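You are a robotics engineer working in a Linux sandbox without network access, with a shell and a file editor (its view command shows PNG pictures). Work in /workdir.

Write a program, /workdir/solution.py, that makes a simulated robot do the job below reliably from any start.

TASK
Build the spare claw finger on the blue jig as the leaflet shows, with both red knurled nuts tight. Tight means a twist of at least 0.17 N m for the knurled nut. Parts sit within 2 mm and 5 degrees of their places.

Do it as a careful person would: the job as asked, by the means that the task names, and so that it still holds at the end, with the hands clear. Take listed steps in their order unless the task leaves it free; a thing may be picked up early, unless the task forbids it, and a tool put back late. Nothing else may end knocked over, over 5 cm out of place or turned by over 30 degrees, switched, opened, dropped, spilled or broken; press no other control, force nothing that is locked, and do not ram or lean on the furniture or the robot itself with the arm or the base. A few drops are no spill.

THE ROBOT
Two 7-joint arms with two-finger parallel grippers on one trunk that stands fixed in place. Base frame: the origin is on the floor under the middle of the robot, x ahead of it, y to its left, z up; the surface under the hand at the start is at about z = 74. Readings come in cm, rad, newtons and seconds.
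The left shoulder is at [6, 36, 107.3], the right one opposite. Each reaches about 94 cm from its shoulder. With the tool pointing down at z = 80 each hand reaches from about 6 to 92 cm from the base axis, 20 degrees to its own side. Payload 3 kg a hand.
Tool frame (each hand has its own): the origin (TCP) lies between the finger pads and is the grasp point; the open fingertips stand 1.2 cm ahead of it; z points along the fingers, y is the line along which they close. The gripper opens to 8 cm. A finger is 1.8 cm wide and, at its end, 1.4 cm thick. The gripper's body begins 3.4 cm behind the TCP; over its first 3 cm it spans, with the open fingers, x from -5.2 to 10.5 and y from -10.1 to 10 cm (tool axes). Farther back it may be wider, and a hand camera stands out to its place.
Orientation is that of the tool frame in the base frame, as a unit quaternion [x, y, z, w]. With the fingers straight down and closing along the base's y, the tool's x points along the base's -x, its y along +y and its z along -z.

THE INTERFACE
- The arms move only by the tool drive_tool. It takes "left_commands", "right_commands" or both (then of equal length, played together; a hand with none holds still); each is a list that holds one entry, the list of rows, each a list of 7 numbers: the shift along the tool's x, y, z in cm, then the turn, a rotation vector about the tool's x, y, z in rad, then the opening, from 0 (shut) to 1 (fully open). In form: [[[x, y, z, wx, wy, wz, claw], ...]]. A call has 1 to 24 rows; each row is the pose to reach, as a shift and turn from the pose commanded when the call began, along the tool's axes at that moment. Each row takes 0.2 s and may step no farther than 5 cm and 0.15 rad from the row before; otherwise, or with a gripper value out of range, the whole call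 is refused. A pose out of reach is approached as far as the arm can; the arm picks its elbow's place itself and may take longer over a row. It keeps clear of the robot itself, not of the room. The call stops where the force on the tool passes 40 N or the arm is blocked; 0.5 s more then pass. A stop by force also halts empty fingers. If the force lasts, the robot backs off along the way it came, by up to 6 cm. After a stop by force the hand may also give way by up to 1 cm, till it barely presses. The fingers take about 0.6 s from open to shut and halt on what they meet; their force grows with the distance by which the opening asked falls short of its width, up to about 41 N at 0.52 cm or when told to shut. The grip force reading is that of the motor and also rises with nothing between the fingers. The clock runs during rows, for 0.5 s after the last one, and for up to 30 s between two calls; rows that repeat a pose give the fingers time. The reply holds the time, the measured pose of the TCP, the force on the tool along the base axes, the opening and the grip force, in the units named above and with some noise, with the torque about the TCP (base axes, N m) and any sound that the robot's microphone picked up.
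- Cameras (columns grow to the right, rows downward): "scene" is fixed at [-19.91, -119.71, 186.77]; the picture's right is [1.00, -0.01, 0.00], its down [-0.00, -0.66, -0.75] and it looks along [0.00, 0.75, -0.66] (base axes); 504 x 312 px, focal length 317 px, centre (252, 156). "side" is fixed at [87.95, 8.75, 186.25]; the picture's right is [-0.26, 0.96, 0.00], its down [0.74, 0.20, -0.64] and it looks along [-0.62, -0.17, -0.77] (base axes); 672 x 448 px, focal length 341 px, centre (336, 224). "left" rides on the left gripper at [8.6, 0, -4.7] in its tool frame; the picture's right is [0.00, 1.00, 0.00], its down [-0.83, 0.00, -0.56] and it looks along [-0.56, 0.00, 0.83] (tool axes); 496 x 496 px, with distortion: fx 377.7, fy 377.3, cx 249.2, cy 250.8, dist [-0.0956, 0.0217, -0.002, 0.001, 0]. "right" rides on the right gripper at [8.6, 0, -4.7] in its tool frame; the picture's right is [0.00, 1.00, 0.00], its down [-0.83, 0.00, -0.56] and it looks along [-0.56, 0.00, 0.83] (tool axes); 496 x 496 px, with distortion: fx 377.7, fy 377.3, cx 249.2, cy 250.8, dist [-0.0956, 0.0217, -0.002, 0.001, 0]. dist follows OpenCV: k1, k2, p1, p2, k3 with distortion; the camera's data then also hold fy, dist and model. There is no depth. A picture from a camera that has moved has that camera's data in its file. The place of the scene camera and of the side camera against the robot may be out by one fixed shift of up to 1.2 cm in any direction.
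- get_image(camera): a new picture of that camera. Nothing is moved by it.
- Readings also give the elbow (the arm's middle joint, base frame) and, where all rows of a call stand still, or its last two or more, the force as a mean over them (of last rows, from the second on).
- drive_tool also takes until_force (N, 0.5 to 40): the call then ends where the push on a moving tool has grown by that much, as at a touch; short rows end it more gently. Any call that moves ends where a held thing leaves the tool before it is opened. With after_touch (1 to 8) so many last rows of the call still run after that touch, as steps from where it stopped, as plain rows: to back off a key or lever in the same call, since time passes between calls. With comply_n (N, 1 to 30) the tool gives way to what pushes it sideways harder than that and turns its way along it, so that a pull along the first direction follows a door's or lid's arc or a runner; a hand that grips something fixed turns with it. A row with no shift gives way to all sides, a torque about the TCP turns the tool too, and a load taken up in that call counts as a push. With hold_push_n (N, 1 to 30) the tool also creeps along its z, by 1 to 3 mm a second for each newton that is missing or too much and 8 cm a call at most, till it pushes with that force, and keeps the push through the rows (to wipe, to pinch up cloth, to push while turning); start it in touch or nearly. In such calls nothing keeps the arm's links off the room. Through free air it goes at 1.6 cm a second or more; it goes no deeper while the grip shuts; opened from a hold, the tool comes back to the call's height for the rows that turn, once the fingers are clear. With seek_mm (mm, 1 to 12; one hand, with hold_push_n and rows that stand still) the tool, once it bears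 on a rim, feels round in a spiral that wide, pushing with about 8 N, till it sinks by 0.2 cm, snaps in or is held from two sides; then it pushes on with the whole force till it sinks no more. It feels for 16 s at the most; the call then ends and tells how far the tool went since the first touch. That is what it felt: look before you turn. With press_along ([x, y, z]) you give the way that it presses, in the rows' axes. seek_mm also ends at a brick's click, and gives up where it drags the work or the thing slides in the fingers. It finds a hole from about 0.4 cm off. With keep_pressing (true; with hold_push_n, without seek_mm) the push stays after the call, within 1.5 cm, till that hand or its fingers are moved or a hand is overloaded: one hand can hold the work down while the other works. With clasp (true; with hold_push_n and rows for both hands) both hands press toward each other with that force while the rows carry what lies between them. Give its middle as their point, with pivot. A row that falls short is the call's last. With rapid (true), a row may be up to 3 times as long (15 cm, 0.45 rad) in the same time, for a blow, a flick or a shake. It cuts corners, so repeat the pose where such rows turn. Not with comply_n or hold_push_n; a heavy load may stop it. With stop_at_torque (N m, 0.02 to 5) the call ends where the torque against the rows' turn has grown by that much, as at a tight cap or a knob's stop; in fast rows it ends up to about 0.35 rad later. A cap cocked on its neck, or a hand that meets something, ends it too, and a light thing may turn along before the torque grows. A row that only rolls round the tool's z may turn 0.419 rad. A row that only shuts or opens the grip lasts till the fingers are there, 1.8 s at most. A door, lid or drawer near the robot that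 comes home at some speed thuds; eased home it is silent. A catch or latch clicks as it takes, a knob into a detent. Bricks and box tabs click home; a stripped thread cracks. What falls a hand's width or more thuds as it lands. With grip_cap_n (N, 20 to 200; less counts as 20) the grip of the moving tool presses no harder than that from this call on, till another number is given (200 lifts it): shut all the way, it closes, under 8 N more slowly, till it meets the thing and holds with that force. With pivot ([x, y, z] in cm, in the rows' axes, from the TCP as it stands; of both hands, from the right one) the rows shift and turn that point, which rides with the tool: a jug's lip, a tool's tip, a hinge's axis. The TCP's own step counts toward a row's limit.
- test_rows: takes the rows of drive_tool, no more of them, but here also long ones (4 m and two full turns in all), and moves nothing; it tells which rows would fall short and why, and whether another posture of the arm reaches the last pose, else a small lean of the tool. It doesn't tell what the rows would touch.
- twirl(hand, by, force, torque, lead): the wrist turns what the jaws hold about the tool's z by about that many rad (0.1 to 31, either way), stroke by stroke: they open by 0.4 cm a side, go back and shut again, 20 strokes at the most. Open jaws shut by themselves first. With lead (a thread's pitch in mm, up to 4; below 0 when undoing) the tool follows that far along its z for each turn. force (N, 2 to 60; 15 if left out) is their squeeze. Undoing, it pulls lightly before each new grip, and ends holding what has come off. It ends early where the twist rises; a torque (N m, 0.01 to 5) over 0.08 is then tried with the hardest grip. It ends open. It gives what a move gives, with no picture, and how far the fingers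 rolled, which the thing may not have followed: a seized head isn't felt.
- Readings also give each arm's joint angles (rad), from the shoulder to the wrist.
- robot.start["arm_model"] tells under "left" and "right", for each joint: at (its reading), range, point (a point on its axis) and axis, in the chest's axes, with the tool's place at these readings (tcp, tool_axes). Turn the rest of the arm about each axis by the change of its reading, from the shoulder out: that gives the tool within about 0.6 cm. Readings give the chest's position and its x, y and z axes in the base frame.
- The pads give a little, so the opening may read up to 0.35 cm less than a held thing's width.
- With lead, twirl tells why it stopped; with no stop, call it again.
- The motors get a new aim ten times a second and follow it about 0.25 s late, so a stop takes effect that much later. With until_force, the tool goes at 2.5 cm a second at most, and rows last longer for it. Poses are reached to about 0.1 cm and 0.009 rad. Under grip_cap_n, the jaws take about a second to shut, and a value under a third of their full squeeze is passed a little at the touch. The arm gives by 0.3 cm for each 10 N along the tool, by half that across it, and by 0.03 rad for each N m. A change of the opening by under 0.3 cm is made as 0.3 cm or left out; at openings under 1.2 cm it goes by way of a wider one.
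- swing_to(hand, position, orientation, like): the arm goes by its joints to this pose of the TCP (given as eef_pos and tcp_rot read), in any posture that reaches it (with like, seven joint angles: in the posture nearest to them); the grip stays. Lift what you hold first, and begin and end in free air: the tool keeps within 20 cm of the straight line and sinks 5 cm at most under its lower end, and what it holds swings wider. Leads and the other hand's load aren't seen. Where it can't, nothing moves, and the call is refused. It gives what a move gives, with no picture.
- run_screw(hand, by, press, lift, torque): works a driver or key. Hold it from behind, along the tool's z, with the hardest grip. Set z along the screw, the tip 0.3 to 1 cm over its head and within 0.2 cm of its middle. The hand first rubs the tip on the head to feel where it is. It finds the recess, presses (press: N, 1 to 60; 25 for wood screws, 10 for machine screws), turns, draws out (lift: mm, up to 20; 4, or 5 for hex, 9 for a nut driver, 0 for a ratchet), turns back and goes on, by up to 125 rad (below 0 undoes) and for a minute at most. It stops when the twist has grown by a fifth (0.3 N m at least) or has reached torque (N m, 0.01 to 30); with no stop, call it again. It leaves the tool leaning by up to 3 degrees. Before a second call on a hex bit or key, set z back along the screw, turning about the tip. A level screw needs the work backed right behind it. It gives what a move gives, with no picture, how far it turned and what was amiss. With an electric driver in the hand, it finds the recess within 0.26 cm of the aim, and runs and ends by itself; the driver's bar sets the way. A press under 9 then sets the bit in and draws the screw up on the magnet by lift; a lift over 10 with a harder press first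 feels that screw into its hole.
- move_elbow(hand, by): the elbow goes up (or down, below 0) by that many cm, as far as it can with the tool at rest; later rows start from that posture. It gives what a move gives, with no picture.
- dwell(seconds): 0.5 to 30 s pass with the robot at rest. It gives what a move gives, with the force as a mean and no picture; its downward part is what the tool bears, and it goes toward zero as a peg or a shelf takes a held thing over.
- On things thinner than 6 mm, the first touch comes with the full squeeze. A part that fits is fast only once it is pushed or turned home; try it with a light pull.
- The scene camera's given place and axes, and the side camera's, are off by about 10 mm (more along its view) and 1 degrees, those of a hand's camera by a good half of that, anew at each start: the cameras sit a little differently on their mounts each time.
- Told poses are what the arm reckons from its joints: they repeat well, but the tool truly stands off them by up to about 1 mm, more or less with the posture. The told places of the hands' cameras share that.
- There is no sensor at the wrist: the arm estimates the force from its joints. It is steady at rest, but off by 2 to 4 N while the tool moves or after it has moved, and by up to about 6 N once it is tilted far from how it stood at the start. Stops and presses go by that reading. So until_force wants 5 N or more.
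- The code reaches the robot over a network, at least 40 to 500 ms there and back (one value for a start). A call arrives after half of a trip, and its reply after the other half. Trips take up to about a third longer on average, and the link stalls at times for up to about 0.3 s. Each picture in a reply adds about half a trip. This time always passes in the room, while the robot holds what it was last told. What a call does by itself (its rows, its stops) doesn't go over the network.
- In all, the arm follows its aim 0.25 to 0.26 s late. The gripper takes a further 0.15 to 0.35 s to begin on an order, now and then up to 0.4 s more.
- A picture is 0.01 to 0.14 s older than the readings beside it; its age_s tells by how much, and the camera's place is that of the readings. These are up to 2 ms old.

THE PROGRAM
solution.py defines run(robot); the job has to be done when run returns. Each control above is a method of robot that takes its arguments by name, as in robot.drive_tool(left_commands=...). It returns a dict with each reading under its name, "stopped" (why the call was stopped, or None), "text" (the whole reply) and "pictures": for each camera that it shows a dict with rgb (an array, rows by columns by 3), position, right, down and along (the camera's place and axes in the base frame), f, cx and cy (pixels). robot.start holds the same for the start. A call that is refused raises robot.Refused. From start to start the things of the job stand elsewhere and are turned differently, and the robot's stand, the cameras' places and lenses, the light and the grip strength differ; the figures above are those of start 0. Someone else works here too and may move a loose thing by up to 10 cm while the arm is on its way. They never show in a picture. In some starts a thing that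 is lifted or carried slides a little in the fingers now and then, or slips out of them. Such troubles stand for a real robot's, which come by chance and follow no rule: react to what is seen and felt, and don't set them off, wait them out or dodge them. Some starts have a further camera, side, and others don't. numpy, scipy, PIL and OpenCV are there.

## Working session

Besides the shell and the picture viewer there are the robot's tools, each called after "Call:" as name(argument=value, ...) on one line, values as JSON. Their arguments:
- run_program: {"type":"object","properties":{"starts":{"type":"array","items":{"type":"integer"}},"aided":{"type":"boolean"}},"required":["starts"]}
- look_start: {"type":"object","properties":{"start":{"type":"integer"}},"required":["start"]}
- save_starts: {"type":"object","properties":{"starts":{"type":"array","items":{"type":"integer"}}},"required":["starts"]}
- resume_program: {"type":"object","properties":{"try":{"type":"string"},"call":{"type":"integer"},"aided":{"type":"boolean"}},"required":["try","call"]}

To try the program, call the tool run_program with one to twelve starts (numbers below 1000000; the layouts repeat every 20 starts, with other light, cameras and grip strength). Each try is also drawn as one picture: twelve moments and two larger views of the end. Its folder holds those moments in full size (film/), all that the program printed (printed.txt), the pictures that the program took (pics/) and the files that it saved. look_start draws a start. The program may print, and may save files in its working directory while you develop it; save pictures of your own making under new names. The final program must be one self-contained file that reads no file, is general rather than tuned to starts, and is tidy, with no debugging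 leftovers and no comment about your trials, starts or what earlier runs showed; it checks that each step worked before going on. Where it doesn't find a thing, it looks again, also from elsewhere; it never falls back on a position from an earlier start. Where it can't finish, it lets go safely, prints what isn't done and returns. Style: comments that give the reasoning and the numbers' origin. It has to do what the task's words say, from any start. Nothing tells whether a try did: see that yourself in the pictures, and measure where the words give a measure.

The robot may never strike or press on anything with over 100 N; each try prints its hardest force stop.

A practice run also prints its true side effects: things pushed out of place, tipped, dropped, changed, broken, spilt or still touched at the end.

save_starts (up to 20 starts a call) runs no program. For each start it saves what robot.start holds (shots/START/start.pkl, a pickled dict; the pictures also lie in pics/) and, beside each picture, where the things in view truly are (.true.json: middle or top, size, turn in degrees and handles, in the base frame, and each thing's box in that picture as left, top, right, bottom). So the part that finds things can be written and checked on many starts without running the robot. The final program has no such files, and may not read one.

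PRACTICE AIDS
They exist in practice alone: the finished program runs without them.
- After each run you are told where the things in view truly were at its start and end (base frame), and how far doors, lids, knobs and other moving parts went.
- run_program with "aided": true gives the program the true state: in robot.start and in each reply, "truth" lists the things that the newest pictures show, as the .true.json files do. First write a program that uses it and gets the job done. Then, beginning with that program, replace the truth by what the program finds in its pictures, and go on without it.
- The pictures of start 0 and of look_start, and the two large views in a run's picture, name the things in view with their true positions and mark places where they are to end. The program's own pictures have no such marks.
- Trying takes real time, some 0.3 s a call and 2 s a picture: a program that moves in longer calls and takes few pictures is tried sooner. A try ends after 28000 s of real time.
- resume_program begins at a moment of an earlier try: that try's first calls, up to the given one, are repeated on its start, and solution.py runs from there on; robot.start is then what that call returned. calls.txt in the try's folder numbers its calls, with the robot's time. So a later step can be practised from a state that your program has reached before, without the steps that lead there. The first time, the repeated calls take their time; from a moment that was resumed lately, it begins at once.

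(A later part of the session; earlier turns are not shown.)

```bash
cd /workdir/src; cat g_arm.py h_grip.py
```

```text
# ---------------------------------------------------------------------------
# The arms
# ---------------------------------------------------------------------------
CRUISE = TABLE + 7.6  # on its way nothing of a hand is lower: a nut on a bolt's tip stands 7.3 high
SWING_HEIGHT = CRUISE + 9  # on a swing by its joints the arm may sink by 5 cm, and the hand may lean
TOUCH = 6  # N; the force estimate is off by up to 4 N
PITCH = 0.1  # of the bolts' M6 thread
NEUTRAL = [0, -0.4, 0, 2.6, 0, 0.9, -1.5]  # either arm's joint angles at its parking place, with the elbow up


class Setback(Exception):
    """Something did not go as planned; the step is to be tried again."""


# Points on the gripper's body, the box behind it, the camera's stalk and the wrist, 3 mm too big.
BODY = np.concatenate([
    lattice(np.linspace(-2.3, 2.3, 7), np.linspace(-10.4, 10.4, 28), [-3.2]),
    lattice([-3, 3], np.linspace(-10.4, 10.4, 12), [-6, -9]),
    lattice(np.linspace(-5.5, -2.9, 4), np.linspace(-1.9, 1.9, 6), [-4.4]),
    lattice([-5.5], np.linspace(-1.9, 1.9, 6), np.linspace(-5, -9, 6)),
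    lattice(np.linspace(3, 9.6, 10), np.linspace(-2.5, 2.5, 8), [-3.2]),
    lattice([10.8], np.linspace(-2.5, 2.5, 8), [-5, -7, -9]),
    *(lifted(CIRCLE[::2] * radius, z) for radius, z in ((5.5, -11), (6, -15), (9, -21), (9, -28)))])


def hand_points(opening, width=None):
    """Points on the hand, in the tool frame; with `width`, on all that the fingers pass in shutting to it."""
    inner = (opening if width is None else width) / 2
    levels = ((1.2, 0.55, 1.4), (0.85, 0.9, 1.4), (0.3, 0.9, 1.5), (-0.3, 0.9, 1.7),
              (-1.0, 1.0, 1.95), (-1.8, 1.05, 2.3), (-2.6, 1.05, 2.7))  # z, half width, thickness
    return np.concatenate([BODY] + [
        lattice(np.linspace(-half, half, 5), side * np.linspace(inner, opening / 2 + thick, 6), [z])
        for side in (-1, 1) for z, half, thick in levels])


def upright_tool(yaw, pitch=0.0):
    """Fingers down, turned by yaw (0: the camera toward the robot), then pitched about the line of closing."""
    return yawed(yaw) @ DOWN @ turn([0, pitch, 0])


def backed(pose, by):
    return pose[0] - pose[1][:, 2] * by, pose[1]


def raised(pose, by):
    return pose[0] + UP * by, pose[1]


def wrapped(angle, period=2 * np.pi):
    return (angle + period / 2) % period - period / 2


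class Arm:
    def __init__(self, robot, side):
        self.robot, self.side, self.sign = robot, side, 1 if side == "left" else -1
        self.shoulder = np.array([6, 36 * self.sign, 107.3])
        self.read(robot.start)
        self.ranges = np.array(robot.start["arm_model"][side]["range"], float)
        self.opening = 8.0
        self.mount = np.zeros(6)  # how the camera sits off its told place
        self.bias = None  # how far off the other arm this one reckons places near the jig
        self.kind = self.held = self.held_width = None  # what it holds; that thing's pose in the tool frame and width
        self.refusals = 0  # how often it has tried to get rid of that thing after a setback

    def read(self, reply):
        self.pose = (np.array(reply[self.side + "_eef_pos"], float),
                     Rotation.from_quat(reply[self.side + "_tcp_rot"]).as_matrix())
        self.width = reply[self.side + "_width"]
        self.force = np.array(reply[self.side + "_contact_force"], float)
        self.joints = np.array(reply[self.side + "_joint angles"], float)
        return reply

    def look(self):
        return View(self.robot.get_image(camera=self.side)["pictures"][self.side], self.mount, self.width)

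    def drive(self, steps, **options):
        rows = [[*map(float, step), self.opening / 8] for step in steps]
        return self.read(self.robot.drive_tool(**{self.side + "_commands": [rows]}, **options))

    def set_fingers(self, opening, **options):
        self.opening = float(np.clip(opening, 0, 8))
        self.drive([np.zeros(6)], **options)

    def roll(self, by, **options):
        """Turn slowly about the tool's z."""
        self.drive([(0, 0, 0, 0, 0, angle) for angle in np.linspace(0, by, 20)[1:]], **options)

    def twirl(self, by, torque):
        """Turn a nut on with the hardest grip. Returns how far the fingers rolled and whether the torque was met."""
        reply = self.read(self.robot.twirl(hand=self.side, by=float(by), force=60, torque=torque, lead=10 * PITCH))
        self.opening = self.width
        trace_log("twirl", by, torque, self.pose[0], [l for l in reply["text"].split("\n") if not l.startswith(("left_", "right_", "chest", "t:"))])
        return float(reply["fingers rolled"]), "rose to the torque" in reply["text"]

    def swing(self, pose):
        """Go by the joints to a pose, in the posture nearest to the neutral one, if that can be done."""
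        with suppress(self.robot.Refused):
            self.read(self.robot.swing_to(hand=self.side, position=pose[0].tolist(), like=NEUTRAL,
                                          orientation=Rotation.from_matrix(pose[1]).as_quat().tolist()))
        trace_log("swing", self.side, self.joints, self.off(pose))

    def cramped(self):
        """Over many moves the arm's own choice of its elbow's place can drift till a joint nears its end."""
        return abs(self.joints[2]) > 1.5 or abs(self.joints[:6, None] - self.ranges[:6]).min() < 0.12

    def holds(self):
        """The pads give, so the opening reads up to 0.35 less than the part's width."""
        return -0.4 < self.width - self.held_width < 0.3

    def let_go(self, by=1.0):
        self.set_fingers(self.width + by)
        self.kind = self.held = None

    def points(self):
        """Points on the hand and on what it holds, in the tool frame."""
        if self.kind is None:
            return hand_points(max(self.opening, self.width))
        return np.concatenate([hand_points(self.width), placed(self.held, corners_of(self.kind))])

    def middle_yaw(self, position):
        """The yaw at which the last joint is in the middle of its range of +-2.87 rad."""
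        x, y, _ = position - self.shoulder
        return np.arctan2(y, x) - self.sign * np.pi / 4

    def angles(self, pose):
        """The pose as position, lean and yaw. Moving these evenly never winds the wrist past its end."""
        lean = pointing(-pose[1][:, 2])
        middle = self.middle_yaw(pose[0])
        yaw = middle + wrapped(turn_vector(lean.T @ pose[1] @ DOWN)[2] - middle)
        return np.r_[pose[0], turn_vector(lean)[:2], yaw]

    def allows(self, pose):
        """The last joint must not be wound up, and the elbow neither folded nor stretched to its end."""
        wrist = backed(pose, 21)[0] - self.shoulder
        return (abs(self.angles(pose)[5] - self.middle_yaw(pose[0])) < 2.6
                and np.linalg.norm(wrist[:2]) > 26.5 and np.linalg.norm(wrist) < 78)

    def leaning(self, position):
        """The lean that an upright tool needs to reach there: wrist outward near the shoulder, inward far from it."""
        outward = (position - self.shoulder) * (1, 1, 0)
        distance = np.linalg.norm(outward)
        return turn(np.cross(UP, unit(outward)) * np.clip((np.clip(distance, 31, 75) - distance) / 20, -0.4, 0.4))

    def path(self, stops, stride=4.0):
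        """Poses, one a row, from the present one through the stops. Corners are held for a row."""
        poses, here = [], self.angles(self.pose)
        for there in map(self.angles, stops):
            way = there - here
            count = int(max(np.linalg.norm(way[:3]) / stride, np.linalg.norm(way[3:]) / 0.115)) + 1
            poses += poses[-1:]
            poses += [(a[:3], turn([*a[3:5], 0]) @ upright_tool(a[5])) for a in np.linspace(here, there, count + 1)[1:]]
            here = there
        return poses

    def steps(self, poses):
        """The poses as shifts and turns from the present one; turns count on past half a circle."""
        steps = [np.zeros(6)]
        for position, axes in poses:
            short = turn_vector(self.pose[1].T @ axes)
            steps.append(np.r_[local(self.pose, position), min(
                short, short - 2 * np.pi * unit(short), key=lambda v: np.linalg.norm(v - steps[-1][3:]))])
        return steps[1:]

    def off(self, pose):
        return np.linalg.norm(pose[0] - self.pose[0]), np.linalg.norm(turn_vector(self.pose[1].T @ pose[1]))

    def reaches(self, stops):
        steps = self.steps(self.path(stops))
        rows = [[*map(float, steps[i]), self.opening / 8] for i in np.linspace(0, len(steps) - 1, 20).astype(int)]
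        try:
            return "would fall short" not in self.robot.test_rows(**{self.side + "_commands": [rows]})["text"]
        except self.robot.Refused:
            return False

    def follow(self, stops, stride=4.0, **options):
        """Go through the stops; False if the arm was stopped or fell short."""
        poses = self.path(stops, stride)
        for first in range(0, len(poses), 24):
            reply = self.drive(self.steps(poses[first:first + 24]), **options)
            distance, angle = self.off(poses[first:first + 24][-1])
            if "out of reach" in reply["text"]:
                # Later rows count from the aim that it has not reached, so that is taken back within reach.
                inward = unit((np.array([55, 0, 0]) - self.pose[0]) * (1, 1, 0))
                self.drive([np.r_[4.5 * inward @ self.pose[1], 0, 0, 0]])
                return False
            if reply["stopped"] or distance > 0.7 or angle > 0.03:
                return False
        return True

    def go(self, *stops, stride=4.0):
        if not self.follow(stops, stride):
            raise Setback(f"the {self.side} hand did not get where it was sent")

    def settle(self, pose):
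        """Go to a pose near by as exactly as the arm can: to about 0.6 mm and 7 mrad."""
        for _ in range(3):
            distance, angle = self.off(pose)
            if distance < 0.075 and angle < 0.008:
                break
            self.go(pose, stride=1.5)

    def feel(self, pose, stride=0.15):
        """Go slowly toward the pose and stop at a touch. Returns how far the tool is from it then."""
        self.follow([pose], stride, until_force=TOUCH)
        return self.off(pose)[0]

    def aloft(self, pose, floor=CRUISE):
        return raised(pose, max(0, floor - placed(pose, self.points())[:, 2].min()))

    def route(self, goal, scene, *further):
        """Stops that lead up, across and down to the goal, clear of all things and within reach, or None.

        The arm must also be able to go on from there through the poses `further`.
        """
        points, tests = self.points(), 0
        for extra, back in ((0, 0), (2.5, 0), (2.5, 6), (0, -5), (6, 12)):
            ends = [self.aloft(pose, CRUISE + extra) for pose in (self.pose, goal)]
            # The clutter stands behind the work, so a detour leads toward the robot; one round the shoulder leads away.
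            stops = ends[:1] + [(at - (back, 0, 0), axes) for at, axes in ends if back] + ends[1:]
            stops = [pose for pose in stops if max(self.off(pose)) > 0.02 or pose is stops[-1]]
            lift = len(self.path(ends[:1]))
            if self.allows(goal) and tests < 4 and (scene is None or all(
                    scene.room(placed(pose, points), 0.35) > 0.2 for pose in self.path(stops)[lift::2])):
                stops += [goal] * bool(goal[0][2] < stops[-1][0][2] - 0.02)
                if self.reaches(stops + list(further)):
                    return stops
                tests += 1
        return None

    def travel(self, goal, scene):
        stops = self.route(goal, scene)
        if stops is None:
            raise Setback(f"the {self.side} hand has no clear way")
        self.go(*stops)


def viewpoint(target, yaw, distance, pitch=0.0):
    """The tool pose from which the target is in the middle of the picture."""
    axes = upright_tool(yaw, pitch)
    return np.asarray(target) - axes @ (CAMERA_AT + CAMERA_AXES[:, 2] * distance), axes


# ---------------------------------------------------------------------------
# Choosing a grip
# ---------------------------------------------------------------------------
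# The line of closing always crosses the part's axis. A grip's pitch is the angle by which
# the part's top is turned from the palm toward the side without the camera.
WIDTH = {"bolt": 0.6, "spacer": 1.3, "roller": 2.2, "bushing": 1.6, "nut": 2.3, "plate": 1.9}
# How far a part may lean as it is let go and still come to stand, from its foot's size and its height.
MAY_LEAN = {"bolt": 8, "spacer": 15, "roller": 36, "bushing": 8, "nut": 30}
# What is done with the part next, and the cost of that.
BUILD, STAND, PASS, SHIFT = "build it in", "stand it up", "pass it over", "lay it in the open"
COST = {BUILD: 0, STAND: 3, PASS: 5, SHIFT: 10}
Grip = namedtuple("Grip", "tool width opening top then")


def corners_of(kind):
    if kind == "plate":
        return np.concatenate([lifted(PLATE, 0), rim(PLATE, -PLATE_THICK, 0.7)[0]])
    return np.concatenate(part_hulls(kind))


def pitch_of(held):
    """0 for a part that is held by its ends, so that the hand stays upright."""
    x, y, z = held[1][:, 2]
    return np.arctan2(-x, -z) if abs(y) < 0.7 else 0.0


def holds(kind, standing):
    """Ways to hold a part: (pitch in degrees, the held point on its axis, that point's z in the tool, next, cost)."""
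    lean = MAY_LEAN[kind]
    # From above, the fingertips have to end over the part's foot; a deeper grip is the firmer one.
    points = {"bolt": (1.05,), "nut": (0.35, 0.6, 0.85)}.get(kind, (0.15, 0.5, 0.9))
    for pitch in (0, 10, -10, 20, -20, 30, -30, 40, -40, 50, -50, -60, -70):
        # The hand can lean 22 degrees toward its camera and 40 away from it before it meets the table.
        if -40 - lean <= pitch <= 22 + lean:
            exact = kind in ("bolt", "nut")
            then = BUILD if (standing and pitch == 0 if exact else abs(pitch) <= 20) else STAND
            for rank, point in enumerate(points):
                yield pitch, point, 0.45, then, 0.8 * rank + abs(pitch) / 30
    for rank, z in enumerate((0.45, 0.6, 0.75, 0.9, 1.0)):
        if kind == "nut":
            for pitch in (180, 165, 195, 150, 135, 120):
                yield pitch, 0.25, z, PASS, 0.5 * rank + abs(pitch - 180) / 60
        else:
            # From the side, the top has to stick out far enough for the other hand.
            for extra, point in enumerate((-0.45, -0.2) if kind == "bolt" else (-1.1,)):
                for pitch in (90, 102):
                    yield pitch, point, z, PASS, 0.5 * rank + extra + (pitch - 90) / 20
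        for point in {"bolt": (0, 0.7, 1.4, 2.0), "nut": (0.25,)}.get(kind, (0, 0.6, -0.6, 1.1)):
            for pitch in (90, -90, 65, -65, 115, -115):
                yield pitch, point, z, SHIFT, 0.5 * rank + abs(abs(pitch) - 90) / 30


def ways_to_grip(kind, pose):
    """All grips, whatever is in their way, as (cost, tool pose, width, the part's top, what is done next)."""
    centre, axis = pose[0], pose[1][:, 2]
    for top in (axis,) if kind in ("bolt", "nut") else (axis, -axis):
        frames = [pointing(top) @ yawed(np.arctan2(top[1], top[0]) + roll) for roll in ANGLES]
        for pitch, point, z, then, cost in holds(kind, axis[2] > 0.999):
            held_so = upright_tool(0, -np.radians(pitch))
            for axes in (frame @ held_so for frame in frames):
                yield COST[then] + cost, (centre + top * point - axes[:, 2] * z, axes), WIDTH[kind], top, then
    # What lies along an edge or in a groove can be lifted out by its ends, with the pads off its axis if need be.
    length = np.ptp(corners_of(kind)[:, 2])
    for side, roll in product((1, -1), ANGLES):
        axes = pointing(side * axis) @ yawed(roll) @ turn([np.pi / 2, 0, 0])
        for x, z in product((0, -0.6, 0.6), (0.45, 0.75, 1.0)):
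            yield COST[SHIFT] + abs(x) + 4 * z, (centre - axes @ (x, 0, z), axes), length, axis, SHIFT


def grips(arm, kind, pose, scene):
    """The grips that keep clear of everything, best first."""
    found, clouds = [], {}
    for cost, tool, width, top, then in ways_to_grip(kind, pose):
        axes = tool[1]
        if axes[2, 2] > -0.7:
            continue
        # Leaning costs, sideways most; so does a long turn of the wrist to the yaw of building in.
        cost += 2 * (1 + axes[2, 2]) + 3 * abs(axes[2, 1]) + 0.15 * (1 - axes[0, 0])
        for gap, narrow in ((1.3, 0), (0.9, 0.5), (0.6, 1.5)):
            if (width, gap) not in clouds:
                clouds[width, gap] = hand_points(width + gap, width)
            points = placed(tool, clouds[width, gap])
            for margin, tight in ((0.6, 0), (0.35, 0.7), (0.2, 2), (0.1, 5)):
                room = scene.room(points, margin)
                if room > 0.07:
                    found.append((cost + narrow + tight + 3 * max(0, 0.25 - room), clouds[width, gap],
                                  Grip(tool, width, width + gap, top, then)))
                    break
    for _, cloud, grip in sorted(found, key=lambda entry: entry[0]):
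        if arm.allows(grip.tool) and all(scene.room(placed(backed(grip.tool, by), cloud), 0.2) > 0.1 for by in (1, 2.2, 3.5)):
            yield grip


def tool_for(held, centre, yaw, lean=0.0):
    """The tool pose that puts the held part's middle at `centre`, upright but for `lean`."""
    pitch = pitch_of(held)
    axes = upright_tool(yaw, -pitch + np.sign(pitch) * lean)
    return centre - axes @ held[0], axes
```

```bash
cd /workdir/src; sed -n 1,380p i_job.py
```

```text
# ---------------------------------------------------------------------------
# The job
# ---------------------------------------------------------------------------
# The leaflet's steps: each part with its place over the jig's frame (a plate: its upper face).
STEPS = ([("bolt", (*socket, 4.0)) for socket in SOCKETS] + [("plate", (0, 0, 2.8))]
         + [("spacer", (*socket, 3.8)) for socket in SOCKETS]
         + [("roller", (*ROLLER_POST, 3.8)), ("bushing", (*BUSHING_POST, 3.8)), ("plate", (0, 0, 5.2))]
         + [("nut", (*socket, 5.95)) for socket in SOCKETS])
BOLT_TIP = 6.0
SQUEEZE = 32  # N; under a cap the jaws close gently
SEATED = 0.15  # sockets are 0.4 deep, 0.1 of it chamfer, and pins 0.35 long: what has missed its hole stops higher
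NUT_TRAVEL = 0.63  # from its first touch on the tip to the plate
STROKE = 4.5  # of the wrist, which has 5.7 rad
TIGHT, AIM = 0.17, 0.25  # N m: the twist asked for, and with a reserve for the noise of the reading
PATIENCE = 20  # rounds without a further step done
RAILS_TOP = TABLE + 2.1
PLATE_GRIP = np.array([1.26, -0.6, -0.05])  # on the plate's bar, near its centre of mass
# Where the small parts lie, where the plates, and where the table is free, from the jig.
PARTS_AREA, PLATES_AREA, FREE_AREA = np.array([(-2.0, -26, 0), (-3, 27, 0), (-12, 0, 0)])


class Job:
    def __init__(self, robot):
        self.robot = robot
        self.left, self.right = Arm(robot, "left"), Arm(robot, "right")
        self.jig = self.board = None
        self.clutter = Clutter()
        self.loose, self.plates = [], []  # where parts were seen last
        self.stale = True  # whether the loose parts have to be searched for anew
        self.failures = 0  # how many rounds in a row have ended in a setback
        self.decoys = []  # finds that a close look did not bear out
        self.bad_grips = []  # tool poses at which a grip has failed
        self.rests = []  # where plates lay on their rails
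        self.unsure = set()  # steps whose part is in its place, but has yet to be seen there
        self.done, self.tight = set(), set()  # finished steps; those whose nut has withstood the twist
        self.pulls = Counter()  # how often a step's nut has been pulled at
        self.dice = np.random.default_rng(0)
        self.doubt = False  # whether something may have happened to what is built

    # -- what is where ------------------------------------------------------
    def seat(self, step, arm=None):
        """The pose that a step's part is to have, as that arm reckons it."""
        return placed(self.jig, STEPS[step][1]) + (arm.bias if arm else 0), self.jig[1]

    def built(self):
        return [(STEPS[step][0], self.seat(step)) for step in sorted(self.done | self.unsure)]

    def scene(self, without=None, small_parts=True):
        """The heights of all that is known, but for one loose part."""
        if self.jig is None:
            return None
        scene = Scene(self.jig, self.board, self.clutter.heights)
        for part in self.built() + self.loose + [("plate", pose) for pose in self.plates]:
            kind, pose = part
            if kind == "plate":
                scene.add(placed(pose, lifted(PLATE, 0)), convex=False)
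            elif small_parts and part is not without:
                for hull in part_hulls(kind):
                    scene.add(placed(pose, hull))
        return scene

    def ground(self):
        """The heights of what a loose part may rest on."""
        return self.scene(small_parts=False)

    def park(self, arm):
        middle = self.jig[0][1] if self.jig else 0
        goal = np.array([42, middle + arm.sign * 40, TABLE + 24]), upright_tool(-arm.sign * np.pi / 2)
        route = arm.off(goal)[0] > 3 and arm.route(goal, self.scene())
        if route:
            arm.go(*route)
        elif route is None:
            # Without a straight way the arm has to swing there.
            arm.follow([arm.aloft(arm.pose, SWING_HEIGHT)])
        if arm.pose[0][2] > CRUISE + 6 and (route is None or abs(arm.joints - NEUTRAL).max() > 1):
            arm.swing(goal)
        if arm.off(goal)[0] > 3:
            raise Setback(f"the {arm.side} hand cannot get away")

    def use(self, arm):
        """Get the other arm out of this one's way."""
        self.park(self.left if arm is self.right else self.right)
        return arm

    def views_from(self, arm, poses):
        """A picture from each of the poses that the arm can get to."""
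        views, scene = [], self.scene()
        arm.opening = 8.0
        for pose in poses:
            route = arm.route(pose, scene)
            if route:
                arm.go(*route)
                views.append(arm.look())
        return views

    def find_the_jig(self):
        arm = self.use(self.left)
        for y in (5, 30, -15):
            for view in self.views_from(arm, [viewpoint((58, y, TABLE), 0, 42, -0.15)]):
                jig = find_jig(view, np.array([58, y, TABLE]), 30, np.radians(np.arange(0, 360, 3)))
                if jig:
                    self.jig = jig
                    self.clutter.note([view], jig)
                    return
        raise Setback("the jig is not to be seen")

    def calibrate(self, arm):
        """Measure the camera's mount and the jig from four sides, at different leans and distances."""
        self.use(arm)
        aims = ((0, 0, 25, (0, 0)), (50, 0, 22, (0, 0)), (-70, 0.35, 24, (0, 3)), (-130, 0, 22, (0, -3)))
        views = self.views_from(arm, [viewpoint(self.jig[0] + (*aside, 1), arm.sign * np.radians(yaw), distance, pitch)
                                      for yaw, pitch, distance, aside in aims])
        found = calibrate(views, self.jig)
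        if found is None:
            raise Setback("the jig's edges could not be measured")
        arm.mount, jig = found
        if arm is self.right:
            self.left.bias = self.jig[0] - jig[0]
        self.jig, arm.bias = jig, np.zeros(3)
        for view in views:
            view.pose = nudged(view.told, arm.mount)
        self.clutter.note(views, jig)

    def follow_jig(self, arm, views):
        """The jig lies loose, so a push may slide it. A shift within the error of measuring counts by a third."""
        before = self.jig[0] + arm.bias, self.jig[1]
        now = track_jig(views, before, covered=len(self.done) > 1)
        if now is None:
            return
        step = np.r_[local(before, now[0]), turn_vector(before[1].T @ now[1])]
        slid = np.linalg.norm(placed(now, lifted(SOCKETS, 0)) - placed(before, lifted(SOCKETS, 0)), axis=1).max() > 0.13
        trace_log("jig", step[:2], np.degrees(step[5]), slid)
        self.jig = nudged(self.jig, step * (1 if slid else 0.3))

    def lost(self, why):
        """The setback that a part is not where it was thought to be."""
        self.stale, self.plates = True, []
        return Setback(why)

    def slack(self):
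        """By how much a part may match its outline worse than usual: it may lie where it shows badly."""
        return np.clip(0.05 * (self.failures - 1), 0, 0.15)

    def survey(self, kind):
        """Look for all small parts that are still to be built in: round their board first, then further.

        After a setback it looks from other sides.
        """
        arm, self.loose = self.use(self.right), []
        posts = [("post", (placed(self.jig, (*post, 1.8)), None)) for post in (*SOCKETS, ROLLER_POST, BUSHING_POST)]
        wanted = Counter(name for name, _ in STEPS if name != "plate") - Counter(name for name, _ in self.built())
        aims = [(np.radians(yaw + (0, 28, -25)[self.failures % 3]), distance, pitch)
                for yaw, distance, pitch in ((110, 31, -0.1), (50, 34, 0.45), (0, 32, 0.1), (-55, 32, 0.1))]
        for area in (PARTS_AREA, (-7, -3, 0), PARTS_AREA + (-8, -10, 0), PARTS_AREA + (6, -6, 0), (-5, 18, 0)):
            middle = self.jig[0] + area
            views = self.views_from(arm, [viewpoint(middle, *aim) for aim in aims])
            if len(views) < 2:
                continue
            if area is PARTS_AREA:
                self.clutter.note(views, self.jig)
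                self.board = find_board(views, middle) or self.board
            found = find_parts(views, wanted, middle, 22, self.ground(),
                               self.built() + self.loose + self.decoys + posts, self.slack())
            self.loose, wanted = self.loose + found, wanted - Counter(name for name, _ in found)
            trace_log("survey", *(f"{name} {pose[0]}" for name, pose in found), dict(wanted), views=views)
            if not wanted:
                break
        if not any(name == kind for name, _ in self.loose):
            self.decoys = []
            raise Setback(f"no {kind} is to be seen")
        self.stale = False

    def close_views(self, centre, count=3):
        """Pictures of a spot from about 17 cm, slanting by 45 degrees and from different sides."""
        arm, scene = self.right, self.scene()
        arm.opening = 8.0

        def spot(yaw):
            axes = arm.leaning(centre) @ upright_tool(yaw)
            return arm.aloft((centre + 3.3 * axes[:, 0], axes))

        def allowed(pose):
            return arm.allows(pose) and scene.room(placed(pose, arm.points()), 0.6) > 0.3

        now = arm.angles(arm.pose)[5]
        fans = [np.radians(last - 80 * np.arange(count)) for last in range(180, 20, -30)]
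        fan = max(fans, key=lambda yaws: sum(allowed(spot(yaw)) for yaw in yaws))
        views = self.views_from(arm, filter(allowed, map(spot, fan if abs(fan[0] - now) < abs(fan[-1] - now) else fan[::-1])))
        if not views:
            raise self.lost("the hand cannot get near enough to look")
        return views

    def locate(self, kind):
        """A loose part of this kind as it lies now, with its close views."""
        self.use(self.right)
        if self.stale or not any(name == kind for name, _ in self.loose):
            self.survey(kind)
        # What lies on or before the jig comes first; else what stands highest, as it would be in the way.
        part = max((part for part in self.loose if part[0] == kind),
                   key=lambda part: part[1][0][2] + 10 * (abs(part[1][0][1] - self.jig[0][1]) < 10))
        self.decoys.append(part)
        views = self.close_views(part[1][0])
        self.loose = [other for other in self.loose if other is not part]
        if self.board:
            share, board = fit_board(views, self.board, (5, 2))
            self.board = board if share > 0.35 else self.board
        score, pose = refine_part(kind, views, part[1][0], self.ground())
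        trace_log("locate", kind, score, pose, views=views)
        if score < ENOUGH[kind] - self.slack():
            raise self.lost(f"the {kind} is not where it was seen")
        self.decoys.pop()
        self.loose.append((kind, pose))
        return self.loose[-1], views

    def seen_in_place(self, step, arm):
        """The pose of a step's part by two close pictures, or None if it is not at or over its place."""
        kind = STEPS[step][0]
        if kind == "plate":
            views = self.views_from(arm, [viewpoint(self.seat(step)[0], arm.sign * np.radians(yaw), 21) for yaw in (-90, -20)])
        else:
            views = self.close_views(self.seat(step)[0], 2)
        self.follow_jig(arm, views)
        seat = self.seat(step, arm)
        if kind == "plate":
            score, pose = fit_plate(views, seat, reaches=(16, 8, 4, 2))
        else:
            patches = [Patch(view, kind, seat[0], 2.6, None, 40) for view in views]
            score, pose = fit_outline(patches, seat, [0.1, 0.1, 0.2, 0.05, 0.05, 0.01], [0.2, 0.1, 0.05, 0, 0, 0])
        trace_log("sits", kind, score, pose[0] - seat[0], np.degrees(np.arccos(min(1, pose[1][2, 2]))), views=views, seat=seat)
        return pose if score > 0.42 else None

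    # -- taking and holding -------------------------------------------------
    def close_on(self, arm, kind, pose, width):
        """Shut the fingers on a part that has this pose and is this wide between them."""
        opening = arm.opening
        arm.set_fingers(0, grip_cap_n=SQUEEZE)
        arm.held_width, arm.refusals = width, 0
        if not arm.holds():
            width = arm.width
            arm.set_fingers(opening)
            raise self.lost(f"the fingers shut to {width:.2f} cm, which is not the {kind}'s width")
        arm.kind, arm.held = kind, (local(arm.pose, pose[0]), arm.pose[1].T @ pose[1])
        if kind != "plate":
            # The pads have pushed the part to their middle and squared it.
            axis = arm.held[1][:, 2]
            square = turn(np.cross(axis, unit(axis * ((0, 1, 0) if abs(axis[1]) > 0.7 else (1, 0, 1)))))
            arm.held = arm.held[0] * (1, 0, 1), square @ arm.held[1]

    def check_hold(self, arm):
        if not arm.holds():
            raise self.lost(f"the {arm.kind} has slipped in the {arm.side} hand")

    def drag(self, arm, kind, pose, scene):
        """Draw a part 4 cm toward the open under the shut fingertips, which grip better than the table does."""
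        corners, stages = placed(pose, corners_of(kind)), np.linspace(0, 4, 9)[:, None, None]
        top = placed(pose, PLATE_GRIP) if kind == "plate" else corners[corners[:, 2] > corners[:, 2].max() - 0.1].mean(0)
        arm.set_fingers(0)

        def crowding(way):
            """With a share of chance in it, so that a second try differs from the first."""
            end = top + 4 * way
            return (scene.at(end, 1.5) + scene.at(end, 3.5)
                    + 0.1 * np.linalg.norm(end - self.jig[0] - FREE_AREA) + self.dice.uniform(0, 0.4))

        sunk, points = min(0, scene.room(corners, -0.2)), arm.points()
        ways = sorted((way for way in lifted(CIRCLE, 0) if scene.room(corners + stages * way, -0.2).min() > sunk - 0.25),
                      key=crowding)
        for aside, way, yaw in product(((0, 0), (0.4, 0), (-0.4, 0), (0, 1), (0, -1)), ways, self.dice.permutation(ANGLES)):
            axes = arm.leaning(top) @ upright_tool(yaw)
            tool = top - axes @ (*aside, 1.2), axes
            route = (arm.allows(tool) and scene.room(placed(tool, points) + stages * way, 0.2).min() > 0.05
                     and arm.route(raised(tool, 1.5), scene, (tool[0] + 4 * way, axes)))
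            if route:
                arm.go(*route)
                arm.feel(raised(tool, -0.4), 0.1)
                trace_log("drag", kind, aside, way, np.degrees(yaw), arm.pose[0] - tool[0])
                # Aiming 0.15 below the touch gives a push of about 5 N.
                pressing = raised(arm.pose, -0.15)
                arm.go(pressing, (pressing[0] + 4 * way, axes), stride=0.25)
                break
        raise self.lost(f"the fingers cannot get round the {kind}")

    def pick(self, part, views):
        """Take a loose part with the right hand. Returns what is to be done with it."""
        arm, (kind, pose) = self.right, part
        scene, ground = self.scene(), self.ground()
        untried = (grip for grip in grips(arm, kind, pose, self.scene(without=part)) if not any(
            np.linalg.norm(grip.tool[0] - at) < 0.4 and np.sum(grip.tool[1] * axes) > 2.9 for at, axes in self.bad_grips))
        for _, grip in zip(range(25), untried):
            arm.opening = grip.opening
            route = arm.route(backed(grip.tool, 3.5), scene, grip.tool)
            if route:
                break
        else:
            self.bad_grips = []
            return self.drag(arm, kind, pose, self.scene(without=part))
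        trace_log("grip", grip.then, grip.opening, grip.tool)
        arm.go(*route)
        # A last look shows whether the part is still there, and is the most exact one.
        patches = [Patch(view, kind, pose[0], 2.6, ground, 40) for view in views + [arm.look()]]
        rise, swing = (1e-3, 1e-4) if pose[1][2, 2] > 0.999 else (0.2, 0.1)
        _, now = fit_outline(patches, pose, [0.2, 0.2, rise, swing, swing, 0.2], [0] * 4)
        trace_log("last look", agreement(patches[-1:], now), now[0] - pose[0])
        if agreement(patches[-1:], now) < 0.7 * ENOUGH[kind] - self.slack():
            raise self.lost(f"the {kind} has been moved")
        self.bad_grips.append(grip.tool)
        tool = grip.tool[0] + (now[0] - pose[0]) * (1, 1, 0), grip.tool[1]
        arm.settle(backed(tool, 3.0))
        short = arm.feel(tool, 0.25)
        if short > 0.35:
            raise self.lost(f"the fingers met something {short:.1f} cm before the {kind}")
        if np.linalg.norm((arm.pose[0] - tool[0])[:2]) > 0.1:
            arm.settle((np.r_[tool[0][:2], arm.pose[0][2]], tool[1]))
        trace_log("at grip", short, arm.pose[0] - tool[0])
        if grip.top @ now[1][:, 2] < 0:
            now = now[0], now[1] @ DOWN
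        self.close_on(arm, kind, now, grip.width)
        self.bad_grips, self.loose = [], [other for other in self.loose if other is not part]
        arm.go(raised(arm.pose, 1.5), stride=0.5)
        return grip.then

    def inspect(self, arm):
        """See whether the held part has slid or swung in the fingers.

        One picture tells little about the distance from the camera. So the pose
        known at the grip is given up only for a clearly better fit.
        """
        self.check_hold(arm)
        view = arm.look()
        pose = placed(view.tool, arm.held[0]), view.tool[1] @ arm.held[1]
        if arm.kind == "plate":
            score, now = fit_plate([view], pose, (0.2, 0.4, 0.1, 0.03, 0.01, 0.02), (30, 15, 8, 4, 2))
        elif arm.kind == "bolt":
            ways = np.array([view.tool[1][:, 1], pose[1][:, 2], UP])
            score, now = fit_bolt_edges([view], pose, lattice(np.linspace(-0.15, 0.15, 13), np.linspace(-0.9, 0.9, 61), 0) @ ways)
            slide = local(pose, now[0])[2] - 0.05  # its rounded edges make it look that much shorter
            now = pose[0] + pose[1][:, 2] * slide * (abs(slide) > 0.13), now[1]
            trace_log("slide", slide)
        else:
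            patches, blurs = [Patch(view, arm.kind, pose[0], 2.9, None, 60)], [0.15, 0.08, 0.04, 0, 0, 0]
            fits = [fit_outline(patches, pose, spread, blurs, view.tool[1]) for spread in (
                [1e-5] * 6, [1e-5, 1e-5, 0.2, 1e-5, 1e-5, 1e-5], [0.05, 1e-5, 0.2, 1e-5, 0.1, 1e-5])]
            score, now = max(((score - 0.03 * rank, pose) for rank, (score, pose) in enumerate(fits)), key=lambda fit: fit[0])
        held = local(view.tool, now[0]), view.tool[1].T @ now[1]
        trace_log("inspect", arm.kind, score, arm.held[0], held[0] - arm.held[0], np.degrees(turn_vector(held[1] @ arm.held[1].T)), view=view, held=arm.held)
        if score > 0.4:
            arm.held = held
        return view

    def put_down(self, arm):
        """Set the held part on a free spot before the jig: upright if the hand can lean that far, else flat."""
        kind, scene = arm.kind, self.scene()
        scene.add(placed(self.jig, lifted(box(-25, 15, 13, 45), 2.6)))  # the plates' board
        spots = self.jig[0] + FREE_AREA + lattice([0, -3], [-2, 2, -6, 5], [0])
        spot = min(spots, key=lambda spot: [round(float(scene.at(spot, margin)), 1) for margin in (3.5, 5.5)])

        def lowered(yaw, lean):
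            tool = tool_for(arm.held, spot, yaw, lean)
            return raised(tool, TABLE - placed(tool, arm.points())[:, 2].min())

        def sound(tool):
            """The fingers have room to open, and the part is at most 3 mm over the table."""
            return (scene.room(placed(raised(tool, 0.2), hand_points(arm.width + 1.2, arm.width)), 0.35) > 0.1
                    and placed(tool, placed(arm.held, corners_of(kind)))[:, 2].min() < TABLE + 0.3)

        leans = [*np.radians(np.arange(0, MAY_LEAN[kind] + 1, 5)), np.pi / 2, abs(pitch_of(arm.held))]
        for lean, yaw in product(leans, -arm.sign * np.radians([180, 135, 90, 45, 0])):
            tool = lowered(yaw, lean)
            route = sound(tool) and arm.route(arm.aloft(tool), scene, tool)
            if route:
                arm.go(*route)
                self.inspect(arm)
                tool = lowered(yaw, lean)
                break
        else:
            tool = lowered(-arm.sign * np.pi / 2, abs(pitch_of(arm.held)))
            arm.travel(arm.aloft(tool), scene)
        arm.go(raised(tool, 1.0), stride=2)
```

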